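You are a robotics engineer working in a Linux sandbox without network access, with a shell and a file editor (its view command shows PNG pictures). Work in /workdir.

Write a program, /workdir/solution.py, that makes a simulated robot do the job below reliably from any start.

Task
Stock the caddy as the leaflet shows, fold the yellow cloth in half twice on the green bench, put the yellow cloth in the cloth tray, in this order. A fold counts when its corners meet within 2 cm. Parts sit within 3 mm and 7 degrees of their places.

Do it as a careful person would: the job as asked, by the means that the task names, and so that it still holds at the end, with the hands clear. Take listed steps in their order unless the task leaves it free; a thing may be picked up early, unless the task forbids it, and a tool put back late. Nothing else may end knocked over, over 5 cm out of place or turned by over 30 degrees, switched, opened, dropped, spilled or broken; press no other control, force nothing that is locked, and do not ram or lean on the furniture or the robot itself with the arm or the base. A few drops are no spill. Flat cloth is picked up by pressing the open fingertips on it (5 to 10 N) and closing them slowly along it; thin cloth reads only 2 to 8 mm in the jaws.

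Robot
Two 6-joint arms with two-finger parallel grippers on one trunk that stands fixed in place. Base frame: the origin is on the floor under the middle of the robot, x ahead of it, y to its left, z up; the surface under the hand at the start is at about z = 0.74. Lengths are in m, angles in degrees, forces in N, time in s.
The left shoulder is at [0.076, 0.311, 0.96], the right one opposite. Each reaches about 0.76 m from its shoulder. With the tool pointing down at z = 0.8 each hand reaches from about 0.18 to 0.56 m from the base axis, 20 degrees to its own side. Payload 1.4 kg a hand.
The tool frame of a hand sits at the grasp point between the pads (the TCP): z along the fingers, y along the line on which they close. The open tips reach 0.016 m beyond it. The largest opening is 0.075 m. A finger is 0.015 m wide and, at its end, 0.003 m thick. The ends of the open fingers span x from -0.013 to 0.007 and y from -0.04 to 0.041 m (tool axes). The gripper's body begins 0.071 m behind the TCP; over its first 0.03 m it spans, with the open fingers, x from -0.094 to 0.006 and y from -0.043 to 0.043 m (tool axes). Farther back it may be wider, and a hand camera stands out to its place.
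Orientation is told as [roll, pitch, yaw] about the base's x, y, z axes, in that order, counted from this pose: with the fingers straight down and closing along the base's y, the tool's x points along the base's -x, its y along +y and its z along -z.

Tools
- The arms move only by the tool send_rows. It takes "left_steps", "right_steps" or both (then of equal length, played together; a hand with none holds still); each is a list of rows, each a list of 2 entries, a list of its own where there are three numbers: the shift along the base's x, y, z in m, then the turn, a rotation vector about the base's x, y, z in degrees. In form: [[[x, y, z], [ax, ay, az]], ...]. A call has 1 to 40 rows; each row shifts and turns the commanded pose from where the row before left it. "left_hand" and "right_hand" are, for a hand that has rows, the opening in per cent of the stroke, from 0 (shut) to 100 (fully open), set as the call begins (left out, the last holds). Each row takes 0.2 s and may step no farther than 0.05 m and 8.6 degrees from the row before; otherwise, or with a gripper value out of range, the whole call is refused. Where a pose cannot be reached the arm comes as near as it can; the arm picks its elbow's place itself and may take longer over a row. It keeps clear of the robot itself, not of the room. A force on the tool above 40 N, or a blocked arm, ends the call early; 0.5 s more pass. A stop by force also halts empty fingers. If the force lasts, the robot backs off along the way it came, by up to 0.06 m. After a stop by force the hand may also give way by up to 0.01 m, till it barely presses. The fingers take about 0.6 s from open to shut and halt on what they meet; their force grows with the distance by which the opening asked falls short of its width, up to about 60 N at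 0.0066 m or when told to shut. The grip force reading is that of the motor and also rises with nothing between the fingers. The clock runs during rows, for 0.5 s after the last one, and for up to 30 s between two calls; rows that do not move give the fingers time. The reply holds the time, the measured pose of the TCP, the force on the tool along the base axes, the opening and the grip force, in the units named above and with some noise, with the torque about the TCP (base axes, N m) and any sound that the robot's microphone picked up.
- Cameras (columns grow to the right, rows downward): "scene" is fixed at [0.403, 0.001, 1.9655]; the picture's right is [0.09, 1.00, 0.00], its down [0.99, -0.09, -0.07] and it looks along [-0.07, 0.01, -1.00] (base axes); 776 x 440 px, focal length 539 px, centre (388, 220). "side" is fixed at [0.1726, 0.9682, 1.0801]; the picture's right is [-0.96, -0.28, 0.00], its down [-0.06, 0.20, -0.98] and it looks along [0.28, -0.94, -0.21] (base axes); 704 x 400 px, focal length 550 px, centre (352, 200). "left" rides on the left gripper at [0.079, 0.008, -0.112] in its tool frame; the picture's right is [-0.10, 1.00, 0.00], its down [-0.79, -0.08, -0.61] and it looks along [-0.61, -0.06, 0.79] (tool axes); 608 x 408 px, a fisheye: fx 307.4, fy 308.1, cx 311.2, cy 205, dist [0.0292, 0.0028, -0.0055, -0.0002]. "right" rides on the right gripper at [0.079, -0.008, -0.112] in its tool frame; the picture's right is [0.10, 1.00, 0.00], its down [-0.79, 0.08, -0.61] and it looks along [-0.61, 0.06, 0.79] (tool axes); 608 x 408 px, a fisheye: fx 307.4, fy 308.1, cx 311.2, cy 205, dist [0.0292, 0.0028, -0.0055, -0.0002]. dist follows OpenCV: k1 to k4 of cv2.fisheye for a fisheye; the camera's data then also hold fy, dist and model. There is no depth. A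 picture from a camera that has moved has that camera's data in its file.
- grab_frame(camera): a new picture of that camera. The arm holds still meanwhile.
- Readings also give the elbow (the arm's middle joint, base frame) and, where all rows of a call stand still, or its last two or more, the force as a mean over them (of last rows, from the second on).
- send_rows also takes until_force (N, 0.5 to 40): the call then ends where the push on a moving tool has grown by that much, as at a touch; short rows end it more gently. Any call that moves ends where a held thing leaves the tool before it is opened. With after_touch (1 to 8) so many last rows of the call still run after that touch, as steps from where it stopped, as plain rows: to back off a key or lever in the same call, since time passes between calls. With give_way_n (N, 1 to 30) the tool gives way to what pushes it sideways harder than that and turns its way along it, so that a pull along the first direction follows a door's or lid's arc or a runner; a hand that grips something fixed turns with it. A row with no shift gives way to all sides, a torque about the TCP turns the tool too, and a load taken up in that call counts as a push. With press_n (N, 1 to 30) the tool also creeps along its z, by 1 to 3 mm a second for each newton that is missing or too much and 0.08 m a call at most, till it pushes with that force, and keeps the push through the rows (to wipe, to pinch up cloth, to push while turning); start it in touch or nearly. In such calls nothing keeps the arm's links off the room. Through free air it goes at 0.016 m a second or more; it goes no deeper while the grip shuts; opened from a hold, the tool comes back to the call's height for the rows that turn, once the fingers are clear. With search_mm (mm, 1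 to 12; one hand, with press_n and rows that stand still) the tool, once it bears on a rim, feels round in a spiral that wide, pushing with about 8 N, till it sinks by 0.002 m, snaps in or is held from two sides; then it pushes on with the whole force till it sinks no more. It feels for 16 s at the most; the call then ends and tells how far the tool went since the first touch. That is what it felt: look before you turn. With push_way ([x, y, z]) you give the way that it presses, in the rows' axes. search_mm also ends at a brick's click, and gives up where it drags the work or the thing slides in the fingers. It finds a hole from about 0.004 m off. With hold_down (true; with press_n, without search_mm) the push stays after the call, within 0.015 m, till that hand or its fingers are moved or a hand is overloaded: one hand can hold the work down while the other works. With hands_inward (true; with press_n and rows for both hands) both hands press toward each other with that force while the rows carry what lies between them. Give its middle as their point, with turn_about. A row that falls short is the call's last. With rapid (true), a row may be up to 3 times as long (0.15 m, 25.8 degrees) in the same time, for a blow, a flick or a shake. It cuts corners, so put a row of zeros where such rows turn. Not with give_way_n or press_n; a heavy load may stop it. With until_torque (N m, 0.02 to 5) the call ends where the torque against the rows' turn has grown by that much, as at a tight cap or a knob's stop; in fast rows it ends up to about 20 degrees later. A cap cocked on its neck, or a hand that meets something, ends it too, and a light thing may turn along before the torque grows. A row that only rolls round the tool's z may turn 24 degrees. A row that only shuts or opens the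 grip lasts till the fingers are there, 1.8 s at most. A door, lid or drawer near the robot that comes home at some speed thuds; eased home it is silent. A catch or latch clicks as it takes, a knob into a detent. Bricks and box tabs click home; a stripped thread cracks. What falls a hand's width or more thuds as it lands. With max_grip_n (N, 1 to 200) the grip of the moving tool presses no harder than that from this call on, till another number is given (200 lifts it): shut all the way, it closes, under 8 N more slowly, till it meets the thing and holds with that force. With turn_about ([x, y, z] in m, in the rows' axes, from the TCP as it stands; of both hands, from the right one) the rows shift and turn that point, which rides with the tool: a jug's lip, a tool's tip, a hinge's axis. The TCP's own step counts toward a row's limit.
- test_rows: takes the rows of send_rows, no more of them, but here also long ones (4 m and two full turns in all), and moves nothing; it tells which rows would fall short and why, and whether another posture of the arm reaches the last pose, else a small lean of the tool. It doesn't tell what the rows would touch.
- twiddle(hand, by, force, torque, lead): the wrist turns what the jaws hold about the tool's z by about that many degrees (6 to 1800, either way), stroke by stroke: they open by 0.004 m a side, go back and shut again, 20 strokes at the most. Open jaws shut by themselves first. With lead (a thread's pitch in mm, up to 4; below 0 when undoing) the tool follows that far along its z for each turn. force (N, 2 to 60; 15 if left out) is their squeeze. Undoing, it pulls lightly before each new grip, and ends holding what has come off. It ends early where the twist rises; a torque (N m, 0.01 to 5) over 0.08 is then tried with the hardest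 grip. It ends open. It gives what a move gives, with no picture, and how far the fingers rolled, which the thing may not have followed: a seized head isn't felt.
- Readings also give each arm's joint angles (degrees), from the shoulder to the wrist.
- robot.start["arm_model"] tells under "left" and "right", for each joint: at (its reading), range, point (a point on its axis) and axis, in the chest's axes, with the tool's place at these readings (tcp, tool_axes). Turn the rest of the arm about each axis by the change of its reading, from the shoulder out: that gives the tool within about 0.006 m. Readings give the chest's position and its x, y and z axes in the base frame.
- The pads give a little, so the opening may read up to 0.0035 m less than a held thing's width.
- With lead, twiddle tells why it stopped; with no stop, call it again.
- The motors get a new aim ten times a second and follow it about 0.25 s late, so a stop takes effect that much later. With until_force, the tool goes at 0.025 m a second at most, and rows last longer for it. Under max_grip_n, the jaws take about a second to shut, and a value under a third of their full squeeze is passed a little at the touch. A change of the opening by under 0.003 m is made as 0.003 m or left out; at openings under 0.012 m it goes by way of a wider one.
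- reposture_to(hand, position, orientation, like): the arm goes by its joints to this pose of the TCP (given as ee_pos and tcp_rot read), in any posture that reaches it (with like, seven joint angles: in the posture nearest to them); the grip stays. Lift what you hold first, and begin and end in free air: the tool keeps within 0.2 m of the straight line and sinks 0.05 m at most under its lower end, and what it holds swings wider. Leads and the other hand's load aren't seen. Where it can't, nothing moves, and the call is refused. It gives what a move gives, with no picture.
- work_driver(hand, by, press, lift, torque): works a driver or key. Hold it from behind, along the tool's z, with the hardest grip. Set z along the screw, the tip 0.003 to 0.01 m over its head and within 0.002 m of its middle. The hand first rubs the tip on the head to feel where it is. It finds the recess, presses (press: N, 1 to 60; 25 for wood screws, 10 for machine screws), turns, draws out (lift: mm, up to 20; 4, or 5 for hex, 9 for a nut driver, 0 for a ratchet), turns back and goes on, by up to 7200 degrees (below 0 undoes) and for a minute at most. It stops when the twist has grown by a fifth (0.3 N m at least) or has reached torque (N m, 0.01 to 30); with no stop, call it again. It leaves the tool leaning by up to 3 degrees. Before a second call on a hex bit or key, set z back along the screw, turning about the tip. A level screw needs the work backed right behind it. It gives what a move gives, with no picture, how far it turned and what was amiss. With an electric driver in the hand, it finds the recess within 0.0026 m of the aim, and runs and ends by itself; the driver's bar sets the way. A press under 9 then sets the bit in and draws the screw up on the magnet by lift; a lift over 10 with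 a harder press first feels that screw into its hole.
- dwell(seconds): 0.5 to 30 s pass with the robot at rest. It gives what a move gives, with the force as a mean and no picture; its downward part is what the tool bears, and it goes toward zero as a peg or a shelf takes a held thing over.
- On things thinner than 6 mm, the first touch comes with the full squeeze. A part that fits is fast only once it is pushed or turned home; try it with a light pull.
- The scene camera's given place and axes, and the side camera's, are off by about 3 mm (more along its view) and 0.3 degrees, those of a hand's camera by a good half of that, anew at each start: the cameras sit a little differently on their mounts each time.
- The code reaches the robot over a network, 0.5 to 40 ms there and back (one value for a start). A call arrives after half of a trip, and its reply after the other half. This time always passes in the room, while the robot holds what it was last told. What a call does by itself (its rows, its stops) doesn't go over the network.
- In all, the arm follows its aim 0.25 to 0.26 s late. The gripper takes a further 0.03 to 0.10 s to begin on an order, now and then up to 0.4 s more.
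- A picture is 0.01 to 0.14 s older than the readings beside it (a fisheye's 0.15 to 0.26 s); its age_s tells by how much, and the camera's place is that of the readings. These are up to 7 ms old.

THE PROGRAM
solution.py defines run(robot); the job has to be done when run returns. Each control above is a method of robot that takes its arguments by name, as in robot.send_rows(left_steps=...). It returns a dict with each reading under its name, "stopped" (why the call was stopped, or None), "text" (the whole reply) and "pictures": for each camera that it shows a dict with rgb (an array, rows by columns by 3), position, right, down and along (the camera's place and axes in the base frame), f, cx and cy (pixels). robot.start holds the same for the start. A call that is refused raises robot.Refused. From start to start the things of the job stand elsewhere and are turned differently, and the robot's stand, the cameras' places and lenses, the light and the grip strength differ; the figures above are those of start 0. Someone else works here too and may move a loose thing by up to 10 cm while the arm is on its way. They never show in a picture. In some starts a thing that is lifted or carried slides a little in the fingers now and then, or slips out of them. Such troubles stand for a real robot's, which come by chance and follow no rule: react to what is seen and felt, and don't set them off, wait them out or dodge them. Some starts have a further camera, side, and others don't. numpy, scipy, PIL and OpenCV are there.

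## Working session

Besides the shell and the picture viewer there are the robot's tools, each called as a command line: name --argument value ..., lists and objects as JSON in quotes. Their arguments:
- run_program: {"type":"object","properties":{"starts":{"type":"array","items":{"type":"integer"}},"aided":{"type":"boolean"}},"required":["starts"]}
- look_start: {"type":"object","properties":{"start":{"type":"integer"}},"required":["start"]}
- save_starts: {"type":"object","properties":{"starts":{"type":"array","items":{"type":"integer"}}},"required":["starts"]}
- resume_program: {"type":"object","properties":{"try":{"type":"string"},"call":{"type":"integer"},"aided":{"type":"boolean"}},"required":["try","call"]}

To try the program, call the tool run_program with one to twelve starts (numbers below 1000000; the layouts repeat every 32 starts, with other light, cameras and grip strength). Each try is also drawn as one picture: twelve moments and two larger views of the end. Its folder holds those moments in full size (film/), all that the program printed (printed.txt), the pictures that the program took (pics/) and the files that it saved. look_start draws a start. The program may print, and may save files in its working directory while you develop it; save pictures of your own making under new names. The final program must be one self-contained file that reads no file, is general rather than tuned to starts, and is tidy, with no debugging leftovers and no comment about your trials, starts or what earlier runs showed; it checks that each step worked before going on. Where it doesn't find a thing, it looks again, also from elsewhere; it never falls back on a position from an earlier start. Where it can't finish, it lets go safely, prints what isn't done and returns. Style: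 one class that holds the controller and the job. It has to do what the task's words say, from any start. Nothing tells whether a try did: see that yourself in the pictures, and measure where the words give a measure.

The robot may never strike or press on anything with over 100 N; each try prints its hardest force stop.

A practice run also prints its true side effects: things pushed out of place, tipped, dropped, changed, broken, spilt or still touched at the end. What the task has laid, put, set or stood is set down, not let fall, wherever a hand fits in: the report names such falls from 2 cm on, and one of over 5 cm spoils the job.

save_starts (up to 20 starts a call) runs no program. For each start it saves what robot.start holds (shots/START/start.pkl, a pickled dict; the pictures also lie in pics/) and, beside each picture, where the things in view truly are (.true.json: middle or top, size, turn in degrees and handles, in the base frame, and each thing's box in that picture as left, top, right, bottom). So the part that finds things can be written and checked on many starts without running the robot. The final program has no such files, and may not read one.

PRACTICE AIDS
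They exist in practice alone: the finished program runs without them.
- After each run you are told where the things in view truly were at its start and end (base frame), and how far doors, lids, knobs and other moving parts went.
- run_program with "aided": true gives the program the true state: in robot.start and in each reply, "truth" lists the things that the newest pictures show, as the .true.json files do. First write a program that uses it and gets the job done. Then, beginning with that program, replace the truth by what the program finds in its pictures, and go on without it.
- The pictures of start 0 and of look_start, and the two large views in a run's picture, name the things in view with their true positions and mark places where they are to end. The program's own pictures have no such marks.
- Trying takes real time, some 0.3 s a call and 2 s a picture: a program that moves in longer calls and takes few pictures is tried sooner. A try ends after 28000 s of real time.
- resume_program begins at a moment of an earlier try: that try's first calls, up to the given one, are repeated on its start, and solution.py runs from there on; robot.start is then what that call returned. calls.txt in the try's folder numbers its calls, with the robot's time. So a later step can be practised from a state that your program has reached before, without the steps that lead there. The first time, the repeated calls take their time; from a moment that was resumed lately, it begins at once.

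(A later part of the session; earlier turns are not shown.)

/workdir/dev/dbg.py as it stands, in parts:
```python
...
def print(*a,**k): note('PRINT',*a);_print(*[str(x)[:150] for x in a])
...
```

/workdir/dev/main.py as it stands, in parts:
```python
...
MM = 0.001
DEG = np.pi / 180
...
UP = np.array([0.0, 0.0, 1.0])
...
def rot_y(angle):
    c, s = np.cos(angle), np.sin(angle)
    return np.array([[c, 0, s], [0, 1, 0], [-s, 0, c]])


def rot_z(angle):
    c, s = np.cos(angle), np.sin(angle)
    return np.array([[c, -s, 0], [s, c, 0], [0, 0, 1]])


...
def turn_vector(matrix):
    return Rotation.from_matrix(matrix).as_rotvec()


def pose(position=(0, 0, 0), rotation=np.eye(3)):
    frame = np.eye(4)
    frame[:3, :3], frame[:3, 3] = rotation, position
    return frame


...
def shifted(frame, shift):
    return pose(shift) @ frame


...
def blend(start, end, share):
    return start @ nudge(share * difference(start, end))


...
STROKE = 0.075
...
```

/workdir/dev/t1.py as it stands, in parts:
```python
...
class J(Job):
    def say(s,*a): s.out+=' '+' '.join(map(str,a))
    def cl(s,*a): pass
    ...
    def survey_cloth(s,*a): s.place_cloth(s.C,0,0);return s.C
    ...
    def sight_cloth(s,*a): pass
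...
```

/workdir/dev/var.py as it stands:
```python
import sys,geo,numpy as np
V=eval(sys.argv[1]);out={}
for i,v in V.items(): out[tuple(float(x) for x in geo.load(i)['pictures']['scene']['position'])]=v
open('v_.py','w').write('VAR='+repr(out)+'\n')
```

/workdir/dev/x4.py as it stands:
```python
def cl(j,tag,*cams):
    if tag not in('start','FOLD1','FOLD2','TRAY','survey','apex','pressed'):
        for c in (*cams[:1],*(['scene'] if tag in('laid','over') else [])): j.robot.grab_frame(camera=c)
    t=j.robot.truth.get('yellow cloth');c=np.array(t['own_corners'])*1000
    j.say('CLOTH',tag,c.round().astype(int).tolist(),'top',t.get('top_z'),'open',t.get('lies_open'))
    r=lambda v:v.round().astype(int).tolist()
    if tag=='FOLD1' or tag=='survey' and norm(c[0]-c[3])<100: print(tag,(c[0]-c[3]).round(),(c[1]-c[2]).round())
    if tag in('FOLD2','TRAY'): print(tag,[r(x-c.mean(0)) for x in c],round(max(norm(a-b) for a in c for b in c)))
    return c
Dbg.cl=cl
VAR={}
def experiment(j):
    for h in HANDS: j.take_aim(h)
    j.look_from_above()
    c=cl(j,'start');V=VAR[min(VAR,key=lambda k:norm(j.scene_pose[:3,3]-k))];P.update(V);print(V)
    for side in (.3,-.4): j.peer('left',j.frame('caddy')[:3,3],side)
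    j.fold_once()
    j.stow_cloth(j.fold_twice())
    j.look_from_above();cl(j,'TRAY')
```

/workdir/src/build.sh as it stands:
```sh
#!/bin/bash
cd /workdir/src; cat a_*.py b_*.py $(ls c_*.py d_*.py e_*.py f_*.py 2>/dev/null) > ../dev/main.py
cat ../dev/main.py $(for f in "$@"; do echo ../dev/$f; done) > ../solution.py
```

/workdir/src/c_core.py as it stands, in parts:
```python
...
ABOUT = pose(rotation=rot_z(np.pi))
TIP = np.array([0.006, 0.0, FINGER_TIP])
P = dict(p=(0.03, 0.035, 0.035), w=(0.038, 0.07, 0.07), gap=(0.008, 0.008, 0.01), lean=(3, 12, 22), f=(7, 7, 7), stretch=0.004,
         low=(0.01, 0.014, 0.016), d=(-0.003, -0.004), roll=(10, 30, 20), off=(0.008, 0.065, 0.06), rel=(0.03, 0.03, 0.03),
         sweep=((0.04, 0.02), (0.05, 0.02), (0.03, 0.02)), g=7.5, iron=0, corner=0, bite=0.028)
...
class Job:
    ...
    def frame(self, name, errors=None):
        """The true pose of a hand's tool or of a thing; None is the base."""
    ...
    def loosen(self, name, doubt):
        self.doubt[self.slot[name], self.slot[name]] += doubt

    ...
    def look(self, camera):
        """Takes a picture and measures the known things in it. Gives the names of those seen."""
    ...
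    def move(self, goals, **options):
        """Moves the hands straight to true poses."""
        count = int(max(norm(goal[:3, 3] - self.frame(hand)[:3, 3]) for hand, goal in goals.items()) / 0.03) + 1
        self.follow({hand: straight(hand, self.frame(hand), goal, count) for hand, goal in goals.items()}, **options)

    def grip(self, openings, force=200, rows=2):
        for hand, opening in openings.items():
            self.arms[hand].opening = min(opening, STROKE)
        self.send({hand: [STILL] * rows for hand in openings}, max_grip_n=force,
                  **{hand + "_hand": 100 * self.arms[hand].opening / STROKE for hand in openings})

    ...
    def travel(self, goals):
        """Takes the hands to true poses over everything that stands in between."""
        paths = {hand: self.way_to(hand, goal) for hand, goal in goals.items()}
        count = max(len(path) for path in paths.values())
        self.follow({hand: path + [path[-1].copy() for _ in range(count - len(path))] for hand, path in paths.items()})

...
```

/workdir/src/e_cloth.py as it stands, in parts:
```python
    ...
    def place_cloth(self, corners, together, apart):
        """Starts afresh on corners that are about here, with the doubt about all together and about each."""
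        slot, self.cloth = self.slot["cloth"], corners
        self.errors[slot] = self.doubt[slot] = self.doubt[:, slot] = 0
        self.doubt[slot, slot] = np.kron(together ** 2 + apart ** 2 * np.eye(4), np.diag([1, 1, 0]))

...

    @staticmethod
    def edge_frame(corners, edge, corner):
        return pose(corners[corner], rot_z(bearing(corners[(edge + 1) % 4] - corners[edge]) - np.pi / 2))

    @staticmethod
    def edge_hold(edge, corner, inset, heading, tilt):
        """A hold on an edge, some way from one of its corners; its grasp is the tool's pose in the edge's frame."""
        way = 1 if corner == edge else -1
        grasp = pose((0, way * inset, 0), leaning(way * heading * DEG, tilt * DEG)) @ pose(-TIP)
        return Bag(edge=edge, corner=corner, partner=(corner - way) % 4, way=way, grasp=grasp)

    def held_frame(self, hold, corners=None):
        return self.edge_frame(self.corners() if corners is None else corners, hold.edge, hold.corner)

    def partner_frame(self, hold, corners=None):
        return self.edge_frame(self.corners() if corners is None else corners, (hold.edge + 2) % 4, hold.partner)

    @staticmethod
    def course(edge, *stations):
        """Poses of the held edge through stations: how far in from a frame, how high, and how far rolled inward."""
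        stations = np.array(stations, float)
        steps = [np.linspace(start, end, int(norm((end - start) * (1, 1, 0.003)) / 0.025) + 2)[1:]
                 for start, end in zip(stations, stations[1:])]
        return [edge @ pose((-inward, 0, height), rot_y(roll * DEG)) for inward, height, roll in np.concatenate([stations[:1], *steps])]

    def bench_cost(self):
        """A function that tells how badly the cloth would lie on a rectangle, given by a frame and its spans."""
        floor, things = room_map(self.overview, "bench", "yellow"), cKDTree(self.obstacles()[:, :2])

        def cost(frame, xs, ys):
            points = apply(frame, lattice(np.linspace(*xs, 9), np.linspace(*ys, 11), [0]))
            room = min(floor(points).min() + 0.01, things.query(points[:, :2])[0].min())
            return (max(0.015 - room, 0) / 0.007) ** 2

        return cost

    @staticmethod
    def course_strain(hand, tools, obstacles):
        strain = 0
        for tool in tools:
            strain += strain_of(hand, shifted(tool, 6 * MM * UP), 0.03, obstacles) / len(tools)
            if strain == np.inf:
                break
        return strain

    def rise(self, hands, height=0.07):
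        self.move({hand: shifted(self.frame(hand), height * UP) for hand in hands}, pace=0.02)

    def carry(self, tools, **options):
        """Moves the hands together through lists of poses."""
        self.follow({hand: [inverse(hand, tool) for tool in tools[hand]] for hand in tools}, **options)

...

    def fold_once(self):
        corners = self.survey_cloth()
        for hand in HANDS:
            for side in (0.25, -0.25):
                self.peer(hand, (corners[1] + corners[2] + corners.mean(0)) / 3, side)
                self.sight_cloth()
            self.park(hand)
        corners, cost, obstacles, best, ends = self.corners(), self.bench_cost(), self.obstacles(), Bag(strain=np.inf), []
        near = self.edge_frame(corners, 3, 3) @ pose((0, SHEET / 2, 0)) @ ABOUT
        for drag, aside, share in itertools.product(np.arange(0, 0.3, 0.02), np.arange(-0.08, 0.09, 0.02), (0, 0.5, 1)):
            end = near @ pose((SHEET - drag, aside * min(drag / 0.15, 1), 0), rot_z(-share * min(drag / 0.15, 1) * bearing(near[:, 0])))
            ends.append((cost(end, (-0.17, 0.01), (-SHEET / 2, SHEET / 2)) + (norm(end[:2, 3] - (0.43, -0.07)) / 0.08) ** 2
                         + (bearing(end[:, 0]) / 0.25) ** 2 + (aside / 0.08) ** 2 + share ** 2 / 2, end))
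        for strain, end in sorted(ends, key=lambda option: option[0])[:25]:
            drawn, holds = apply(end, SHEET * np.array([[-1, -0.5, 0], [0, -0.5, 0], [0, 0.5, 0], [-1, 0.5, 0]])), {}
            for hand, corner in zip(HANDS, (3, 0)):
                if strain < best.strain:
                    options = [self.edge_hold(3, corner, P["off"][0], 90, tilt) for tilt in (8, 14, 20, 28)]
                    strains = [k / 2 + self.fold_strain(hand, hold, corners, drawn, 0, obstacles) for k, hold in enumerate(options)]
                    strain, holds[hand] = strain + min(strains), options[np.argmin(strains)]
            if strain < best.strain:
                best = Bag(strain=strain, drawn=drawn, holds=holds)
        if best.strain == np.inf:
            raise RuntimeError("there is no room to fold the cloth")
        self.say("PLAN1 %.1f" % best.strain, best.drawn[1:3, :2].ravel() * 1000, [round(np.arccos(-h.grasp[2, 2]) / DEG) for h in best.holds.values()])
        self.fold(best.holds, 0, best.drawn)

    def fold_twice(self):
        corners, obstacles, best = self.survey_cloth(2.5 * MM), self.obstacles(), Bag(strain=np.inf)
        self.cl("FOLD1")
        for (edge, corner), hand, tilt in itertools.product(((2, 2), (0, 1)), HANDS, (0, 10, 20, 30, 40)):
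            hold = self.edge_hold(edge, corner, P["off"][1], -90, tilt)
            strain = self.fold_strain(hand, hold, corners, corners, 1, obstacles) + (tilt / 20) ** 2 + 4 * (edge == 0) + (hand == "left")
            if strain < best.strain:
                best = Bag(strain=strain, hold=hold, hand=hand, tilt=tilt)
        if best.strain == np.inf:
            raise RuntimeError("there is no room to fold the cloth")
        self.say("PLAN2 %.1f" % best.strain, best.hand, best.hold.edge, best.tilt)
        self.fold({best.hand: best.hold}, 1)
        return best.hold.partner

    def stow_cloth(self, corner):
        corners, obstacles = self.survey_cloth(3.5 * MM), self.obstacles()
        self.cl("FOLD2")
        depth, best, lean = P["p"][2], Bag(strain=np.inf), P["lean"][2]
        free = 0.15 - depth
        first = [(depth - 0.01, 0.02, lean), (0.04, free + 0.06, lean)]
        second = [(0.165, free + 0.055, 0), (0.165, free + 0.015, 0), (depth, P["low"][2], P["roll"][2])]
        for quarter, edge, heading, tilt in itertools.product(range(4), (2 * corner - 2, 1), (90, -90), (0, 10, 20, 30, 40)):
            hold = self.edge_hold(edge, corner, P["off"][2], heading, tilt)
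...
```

View /workdir/v/a.png

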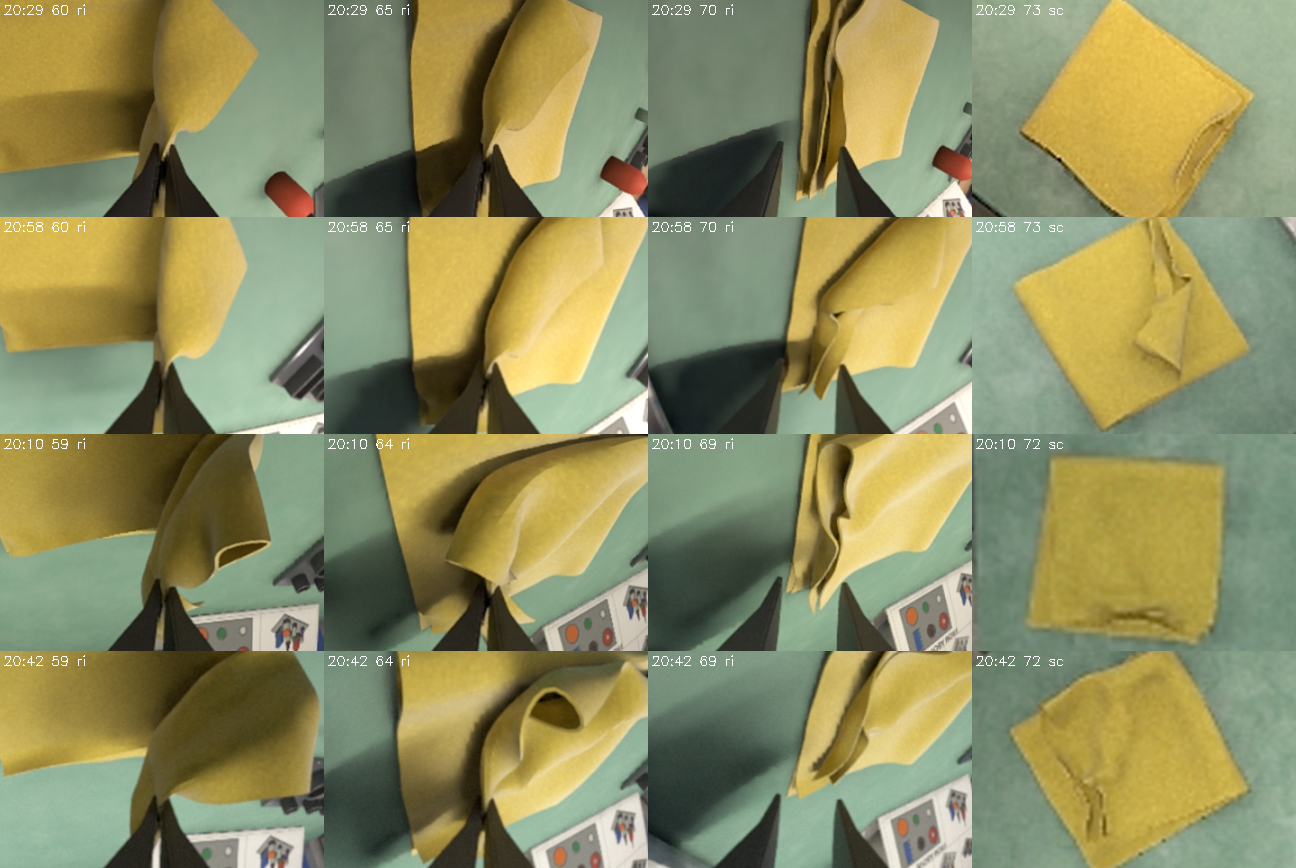

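```bash
cd /workdir/src; cp e_cloth.py ../dev/e_cloth_21.txt; python - <<'E'
import re
s=open('e_cloth.py').read()
a=s.index('    @staticmethod\n    def astride'); b=s.index('    def fold_once')
s=s[:a]+'''    @staticmethod
    def astride(stage, opening=None):
        """The pose in which an edge is pinched: one fingertip at the edge, the other farther in."""
        wide = P["w"][stage]
        opening = opening or wide
        lean = min(np.arcsin(P["t"][stage] / opening), 14 * DEG)
        return pose((P["gap"][stage] - (wide - opening) / 2, 0, 0), rot_y(lean)) @ pose((-opening / 2, 0, 0))

    def pinch(self, holds, stage):
        def goals(height, opening=None):
            return {hand: shifted(self.held_frame(hold) @ self.astride(stage, opening) @ hold.grasp, height * UP) for hand, hold in holds.items()}

        self.grip(dict.fromkeys(holds, P["w"][stage]))
        self.travel(goals(0.11))
        for height in (0.05, 0.02, None):
            for hand in holds:
                self.look(hand)
                self.sight_cloth(roughness=(1, 2.5, 3.5)[stage] * MM)
            if height:
                self.move(goals(height), pace=0.02)
        push = (-P["f"][stage] * UP, TIP)
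        self.move(goals(0), pace=0.006, push=push, settle=2)
        self.cl("pressed", *holds)
        if P["steps"][stage]:
            for opening in np.arange(P["w"][stage] - 0.004, 0.0125, -0.004):
                self.move(goals(0, opening), push=push, settle=0, **{hand + "_hand": 100 * opening / STROKE for hand in holds})
        self.grip(dict.fromkeys(holds, 0), force=P["g"], rows=6 if P["steps"][stage] else 12)
        soft = {hand: self.arms[hand].gap for hand in holds}
        self.grip(dict.fromkeys(holds, 0))
        self.say("PINCH", *["%s soft %.1f firm %.1f %s" % (hand, soft[hand] * 1000, self.arms[hand].gap * 1000, self.arms[hand].force) for hand in holds])
        self.cl("pinched", *holds)

    def release(self, ends, stage, holds):
        """Opens the fingers, and strokes the edge flat as they draw off it."""
        self.cl("laid", *ends)
        self.grip(dict.fromkeys(ends, P["rel"][stage]), rows=3)
        out, up, aside = P["sweep"][stage]
        self.move({hand: shifted(self.frame(hand), end[:3, :3] @ (out, -aside * holds[hand].way, up)) for hand, end in ends.items()}, pace=0.012)
        self.cl("swept", *ends)
        self.rise(ends, 0.04)

    @staticmethod
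    def fold_stations(stage):
        roll, depth, low = P["roll"][stage], P["w"][stage] - P["gap"][stage] + P["d"][stage], P["low"][stage]
        return [[(0.175, 0.145, 0), (0.165, 0.115, 0.2 * roll), (0.13, 0.1, 0.5 * roll)][stage:],
                [(0.13, 0.1, 0.5 * roll), (depth + 0.045, 0.055, 0.8 * roll)],
                [(depth + 0.045, 0.055, 0.8 * roll), (depth + 0.012, low + 0.012, roll), (depth, low, roll)]]

    def fold_strain(self, hand, hold, corners, drawn, stage, obstacles):
        stations = self.fold_stations(stage)
        frames = [self.course(self.partner_frame(hold, drawn), station)[0] @ ABOUT for station in (stations[2][-1], stations[0][0])]
        return self.course_strain(hand, [frame @ hold.grasp for frame in (self.held_frame(hold, corners) @ self.astride(stage), *frames)], obstacles)

    def fold(self, holds, stage, drawn=None):
        """Turns an edge over onto the opposite one, which is first drawn along to where the corners drawn lie."""
        self.pinch(holds, stage)
        (over, *down), tools = self.fold_stations(stage), {}
        grasps = {hand: shifted(hold.grasp, (0, -hold.way * P["stretch"] * (len(holds) - 1), 0)) for hand, hold in holds.items()}
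        for hand, hold in holds.items():
            lift = self.course(self.held_frame(hold), (P["w"][stage] / 2 - P["gap"][stage] + 0.005, 0.018, 0), (0.045, 0.06, 0))
            top = [frame @ ABOUT for frame in self.course(self.partner_frame(hold, drawn), *over)]
            tools[hand] = [frame @ grasps[hand] for frame in lift + [blend(lift[-1], top[0], k / 8) for k in range(1, 8)] + top]
        self.carry(tools, pace=0.015)
        self.cl("lifted", *holds)
        self.place_cloth(self.corners() if drawn is None else drawn, 0.02, 0.008)
        for stations in down:
            for hand, hold in holds.items():
                self.look(hand)
                self.sight_cloth([(hold.edge + 2) % 4, (hold.edge + 3) % 4], (1, 2.5)[stage] * MM)
            self.cl("apex")
            self.carry({hand: [frame @ ABOUT @ grasps[hand] for frame in self.course(self.partner_frame(hold), *stations)[1:]]
                        for hand, hold in holds.items()}, pace=0.015)
            self.loosen("cloth", np.diag([3 * MM, 3 * MM, 0] * 4) ** 2)
        ends = {hand: self.partner_frame(hold) for hand, hold in holds.items()}
        self.release(ends, stage, holds)
        if P["iron"] and stage == 0:
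            self.grip(dict.fromkeys(holds, 0.014))
            def at(inward, height, **options):
                self.move({hand: ends[hand] @ pose((-inward, 0, height)) @ ABOUT @ hold.grasp for hand, hold in holds.items()}, pace=0.012, **options)
            for wait in (2, 28):
                at(0.055, 0.05), at(0.055, 0.009), at(P["iron"], 0.007), at(P["iron"], 0.004, push=(-4 * UP, TIP))
                self.robot.dwell(seconds=wait)
                self.cl("ironing", *holds)
                self.rise(holds, 0.05)
                self.cl("ironed", *holds)

'''+s[b:]
s=s.replace('''for tilt in (8, 14, 20, 28)]''','''for tilt in np.maximum(8, 2 + 330 * P["off"][0]) + np.array([0, 6, 12])]''')
s=s.replace('+ 4 * (edge == 0) + (hand == "left")','+ 40 * (edge == 2) + (hand == "left")').replace('        return best.hold.partner\n','')
a=s.index('    def stow_cloth')
s=s[:a]+'''    def stow_cloth(self):
        corners, obstacles = self.survey_cloth(3.5 * MM), self.obstacles()
        self.cl("FOLD2")
        depth, best, high = P["w"][2] / 2 - P["gap"][2], Bag(strain=np.inf), P["high"]
        last = [(0.03, 0.035, 0), (0, P["low"][2], 0)]
        if high > 0.15:
            first, second = [(depth, 0.02, 0), (0.06, 0.11, 0), (0.12, high, 0)], [(0.145, high, 0), (0.145, 0.14, 0), (0.11, 0.095, 0), *last]
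        else:
            first, second = [(depth, 0.02, 0), (depth, high, 0)], [(0.25, high, 0), (0.1, high, 0), *last]
        for quarter, tilt in itertools.product(range(4), (0, 10, 20, 30, 40)):
            hold = self.edge_hold(0, 1, norm(corners[1] - corners[0]) / 2, -90, tilt)
            start, tray = self.held_frame(hold), self.frame("tray") @ pose(4 * MM * UP, rot_z(quarter * np.pi / 2))
            end = tray @ pose((0.068, -hold.grasp[1, 3] + hold.grasp[1, :3] @ -TIP, 0))
            lift, down = self.course(start, *first), self.course(end, *second)
            strain = self.course_strain("right", [frame @ hold.grasp for frame in (start @ self.astride(2), lift[-1], down[0], down[-1])], obstacles) + (tilt / 20) ** 2
            strain += norm(turn_vector(lift[-1][:3, :3].T @ down[0][:3, :3])) ** 2 * 3
            if strain < best.strain:
                best = Bag(strain=strain, end=end, hold=hold, lift=lift, down=down, info=(quarter, tilt), start=start)
        if best.strain == np.inf:
            raise RuntimeError("there is no way to the tray")
        self.say("PLAN3 %.1f" % best.strain, best.info)
        self.pinch({"right": best.hold}, 2)
        lift = [self.held_frame(best.hold) @ inv(best.start) @ frame @ best.hold.grasp for frame in best.lift]
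        down = [frame @ best.hold.grasp for frame in best.down]
        self.carry({"right": lift}, pace=0.015)
        self.cl("lifted", "right")
        self.carry({"right": [blend(lift[-1], down[0], k / 10) for k in range(1, 11)]}, pace=0.02, settle=3)
        self.cl("over", "right")
        self.carry({"right": down}, pace=0.015)
        self.release({"right": best.end}, 2, {"right": best.hold})
'''
open('e_cloth.py','w').write(s)
c=open('c_core.py').read()
a=c.index('P = dict(');b=c.index('STILL =')
c=c[:a]+'''P = dict(w=(0.045, 0.04, 0.05), gap=(0.008, -0.007, 0.008), t=(0.002, 0, 0.006), steps=(0, 0, 0), f=(7, 7, 7), stretch=0.003,
         low=(0.01, 0.014, 0.012), d=(-0.003, -0.006), roll=(15, 30), off=(0.05, 0.07), rel=(0.03, 0.03, 0.03),
         sweep=((0.045, 0.015, 0), (0.055, 0.015, 0), (0, 0.01, 0)), g=7.5, iron=0, high=0.07)
'''+c[b:]
open('c_core.py','w').write(c)
E
cd ../dev; sed -i 's/j.stow_cloth(j.fold_twice())/j.fold_twice();j.stow_cloth()/' x4.py; cat t1.py; ../src/build.sh
```

```text
from main import *;import geo,time,sys,main
np.set_printoptions(precision=0,suppress=True,linewidth=200)
class R: pass
class J(Job):
    def say(s,*a): s.out+=' '+' '.join(map(str,a))
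    def cl(s,*a): pass
    def pinch(s,*a): raise StopIteration
    def survey_cloth(s,*a): s.place_cloth(s.C,0,0);return s.C
    def peer(s,*a): pass
    def park(s,*a): pass
    def sight_cloth(s,*a): pass
def one(i):
    r=R();r.start=geo.load(i);j=J(r);T=geo.truth(i);j.out=str(i);j.overview=None
    for n,t in(('caddy','caddy'),('tray','cloth tray')):
        o=T[t];m=o.get('centre',o.get('top'));j.enter(n,None,pose((m[0],m[1],TABLE),rot_z(o['yaw']*DEG)),np.eye(6)*1e-6)
    for n in ITEMS: j.enter(n,'caddy',j.socket(n),np.eye(6)*1e-6)
    v=view_of(r.start['pictures']['scene'],j.tone['scene']);j.leaflet=find_leaflet(v,j.bodies())
    b=T['green bench'];b=np.array(b.get('top',b.get('centre'))[:2])
    j.out+=' edge %d'%(1000*b[0]-395)
    main.room_map=lambda *a:(lambda p:(np.array([.395,.605])-abs(p[...,:2]-b)).min(-1))
    j.C=np.array(T['yellow cloth']['own_corners'])[[1,2,3,0]];j.C[:,2]=TABLE
    try:
        try: j.fold_once()
        except StopIteration as e: d=e.__traceback__.tb_next.tb_frame.f_locals['best'].drawn;e1=j.edge_frame(d,1,1)@pose((0,.148,0))
        j.C=apply(e1,[(-.145,-.148,0),(0,-.148,0),(0,.148,0),(-.145,.148,0)])
        try: j.fold_twice()
        except StopIteration as e: k=e.__traceback__.tb_next.tb_frame.f_locals['best'].hold.edge
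        j.C=apply(e1,[(-.145,-.148,0),(0,-.148,0),(0,0,0),(-.145,0,0)] if k==2 else [(-.145,0,0),(0,0,0),(0,.148,0),(-.145,.148,0)])
        for P['corner'] in (0,.07):
            try: j.stow_cloth(1 if k==2 else 2)
            except StopIteration as e: pass
            except RuntimeError: j.say('NOSTOW')
    except RuntimeError as e: j.say(e)
    return j.out
import re
for i in range(32): print(re.sub(r'(\.\d)\d+|np.float64',r'\1',one(i)))
```

```bash
cd /workdir/dev; sed -i "s/for P\['corner'\] in (0,.07):/for P['high'] in (.07,.18):/; s/j.stow_cloth(1 if k==2 else 2)/j.stow_cloth()/" t1.py; time python t1.py | cut -c1-170
```

```text
0 edge 185 PLAN1 1.9 [ 431. -240.  415.   55.] [18, 18] PLAN2 1.7 right 0 20 PLAN3 2.0 (2, 10) PLAN3 2.9 (2, 20)
1 edge 235 PLAN1 2.4 [ 426. -154.  432.  142.] [18, 18] PLAN2 1.9 left 0 10 PLAN3 0.8 (2, 10) PLAN3 4.5 (2, 40)
2 edge 235 PLAN1 3.0 [ 410. -112.  415.  184.] [18, 18] PLAN2 1.5 left 0 0 PLAN3 1.1 (2, 0) NOSTOW
3 edge 285 PLAN1 2.9 [ 457. -137.  462.  159.] [18, 18] PLAN2 2.4 left 0 20 PLAN3 0.9 (2, 10) NOSTOW
4 edge 185 PLAN1 1.9 [ 437. -179.  398.  114.] [18, 18] PLAN2 2.8 right 0 30 PLAN3 0.6 (2, 10) PLAN3 1.8 (2, 20)
5 edge 285 PLAN1 3.0 [ 472. -228.  472.   68.] [18, 18] PLAN2 3.0 right 0 30 PLAN3 4.9 (2, 40) PLAN3 4.9 (2, 40)
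6 edge 235 PLAN1 2.2 [ 409. -237.  429.   58.] [18, 18] PLAN2 3.1 right 0 30 PLAN3 0.9 (2, 0) PLAN3 2.0 (2, 20)
7 edge 235 PLAN1 1.9 [ 426. -168.  414.  128.] [18, 18] PLAN2 2.5 left 0 20 PLAN3 0.4 (2, 0) PLAN3 2.8 (2, 30)
8 edge 185 PLAN1 1.7 [ 403. -243.  404.   53.] [18, 18] PLAN2 2.6 right 0 20 PLAN3 0.5 (2, 0) PLAN3 1.7 (2, 20)
9 edge 235 PLAN1 2.2 [ 448. -147.  449.  149.] [18, 18] PLAN2 2.4 left 0 20 PLAN3 0.6 (2, 0) PLAN3 4.6 (2, 40)
10 edge 335 PLAN1 4.2 [ 508. -208.  513.   88.] [30, 18] PLAN2 4.9 right 0 40 PLAN3 1.4 (2, 20) PLAN3 4.4 (2, 40)
11 edge 185 PLAN1 1.4 [ 399. -228.  430.   67.] [18, 18] PLAN2 3.8 left 0 30 PLAN3 0.5 (2, 0) PLAN3 2.3 (2, 20)
12 edge 235 PLAN1 1.5 [ 424. -204.  444.   92.] [18, 18] PLAN2 3.8 left 0 30 PLAN3 0.4 (2, 0) PLAN3 2.7 (2, 30)
13 edge 185 PLAN1 1.8 [ 430. -251.  429.   45.] [18, 18] PLAN2 2.3 right 0 20 PLAN3 0.5 (2, 0) PLAN3 1.6 (2, 20)
14 edge 235 PLAN1 1.3 [ 412. -223.  413.   73.] [18, 18] PLAN2 2.9 right 0 30 PLAN3 0.6 (2, 10) PLAN3 1.6 (2, 20)
15 edge 235 PLAN1 1.5 [ 415. -215.  436.   80.] [18, 18] PLAN2 3.8 left 0 30 PLAN3 6.3 (2, 40) PLAN3 6.4 (2, 40)
16 edge 235 PLAN1 2.2 [ 428. -256.  410.   39.] [18, 18] PLAN2 1.4 right 0 20 NOSTOW NOSTOW
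17 edge 235 PLAN1 2.0 [ 445. -251.  427.   44.] [18, 18] PLAN2 1.5 right 0 20 PLAN3 0.3 (2, 0) PLAN3 1.3 (2, 20)
18 edge 235 PLAN1 1.6 [ 436. -180.  410.  115.] [18, 18] PLAN2 3.9 right 0 30 PLAN3 0.4 (2, 0) PLAN3 2.7 (2, 30)
19 edge 335 PLAN1 4.5 [ 509. -175.  509.  121.] [24, 18] PLAN2 5.5 left 0 40 PLAN3 2.7 (2, 30) PLAN3 4.6 (2, 40)
20 edge 285 PLAN1 1.7 [ 465. -206.  460.   90.] [18, 18] PLAN2 4.5 right 0 40 PLAN3 2.5 (2, 20) PLAN3 3.9 (2, 30)
21 edge 335 PLAN1 4.6 [ 505. -168.  505.  128.] [24, 18] PLAN2 4.2 left 0 30 PLAN3 4.9 (2, 40) PLAN3 4.9 (2, 40)
22 edge 235 PLAN1 1.7 [ 415. -230.  447.   64.] [18, 18] PLAN2 4.1 left 0 30 PLAN3 0.7 (2, 10) PLAN3 2.8 (2, 30)
23 edge 285 PLAN1 2.3 [ 462. -234.  462.   62.] [18, 18] PLAN2 2.8 right 0 30 PLAN3 0.7 (2, 10) PLAN3 2.0 (2, 20)
24 edge 285 PLAN1 2.2 [ 461. -160.  476.  135.] [18, 18] PLAN2 2.4 left 0 20 PLAN3 0.8 (2, 10) PLAN3 4.8 (2, 40)
25 edge 185 PLAN1 2.7 [ 394. -133.  422.  161.] [18, 18] PLAN2 1.5 left 0 0 PLAN3 0.8 (2, 0) NOSTOW
26 edge 235 PLAN1 1.7 [ 449. -230.  425.   65.] [18, 18] PLAN2 2.1 right 0 20 PLAN3 0.3 (2, 0) PLAN3 1.4 (2, 20)
27 edge 185 PLAN1 2.2 [ 378. -257.  379.   39.] [18, 18] PLAN2 1.6 right 0 20 PLAN3 1.5 (2, 0) PLAN3 2.4 (2, 10)
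28 edge 235 PLAN1 1.5 [ 408. -227.  409.   69.] [18, 18] PLAN2 2.9 right 0 30 PLAN3 2.5 (2, 20) PLAN3 2.7 (2, 20)
29 edge 235 PLAN1 1.5 [ 446. -209.  421.   86.] [18, 18] PLAN2 2.7 right 0 30 PLAN3 1.5 (2, 20) PLAN3 1.8 (2, 20)
30 edge 235 PLAN1 1.6 [ 449. -224.  425.   71.] [18, 18] PLAN2 2.6 right 0 30 PLAN3 2.7 (2, 30) PLAN3 2.8 (2, 30)
31 edge 185 PLAN1 3.9 [407. -90. 387. 205.] [18, 18] PLAN2 1.4 left 0 0 PLAN3 1.1 (2, 0) NOSTOW
real	0m9.585s
user	0m9.583s
sys	0m0.200s
```

```bash
cd /workdir/dev; cat > mk.py <<'E'
def v(off,f1,f2,high,**k):
    F1=dict(e=(.045,.008,.002,0),es=(.045,.008,.002,1),g=(.035,-.006,0,0),e40=(.04,.008,.002,1))[f1]
    F2=dict(g=(.04,-.007,0,0),g32=(.032,-.006,0,0),gs=(.04,-.007,0,1),es=(.048,.008,.0045,1))[f2]
    F3=(.05,.008,.007,k.pop('s3',0))
    w,gap,t,steps=zip(F1,F2,F3)
    return dict(off=(off,.07),w=w,gap=gap,t=t,steps=steps,high=high,**k)
S=((.045,.012,.02),(.055,.012,0),(0,.01,0))
V={7:v(.05,'e','g',.07),39:v(.05,'es','es',.18,s3=1),29:v(.035,'es','g32',.07,s3=1),61:v(.008,'e','es',.18,iron=.015),
3:v(.065,'e','es',.07),35:v(.05,'g','gs',.07,sweep=S),26:v(.035,'e40','g',.18,sweep=S),58:v(.008,'es','gs',.07,iron=.017),
10:v(.065,'es','g32',.18,sweep=S),42:v(.05,'e40','es',.07,s3=1),19:v(.035,'e','gs',.05),51:v(.05,'g','g',.09)}
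print(V)
E
python var.py "$(python mk.py)"; ../src/build.sh dbg.py x4.py v_.py; python -m py_compile ../solution.py
```

```text
(no output)
```

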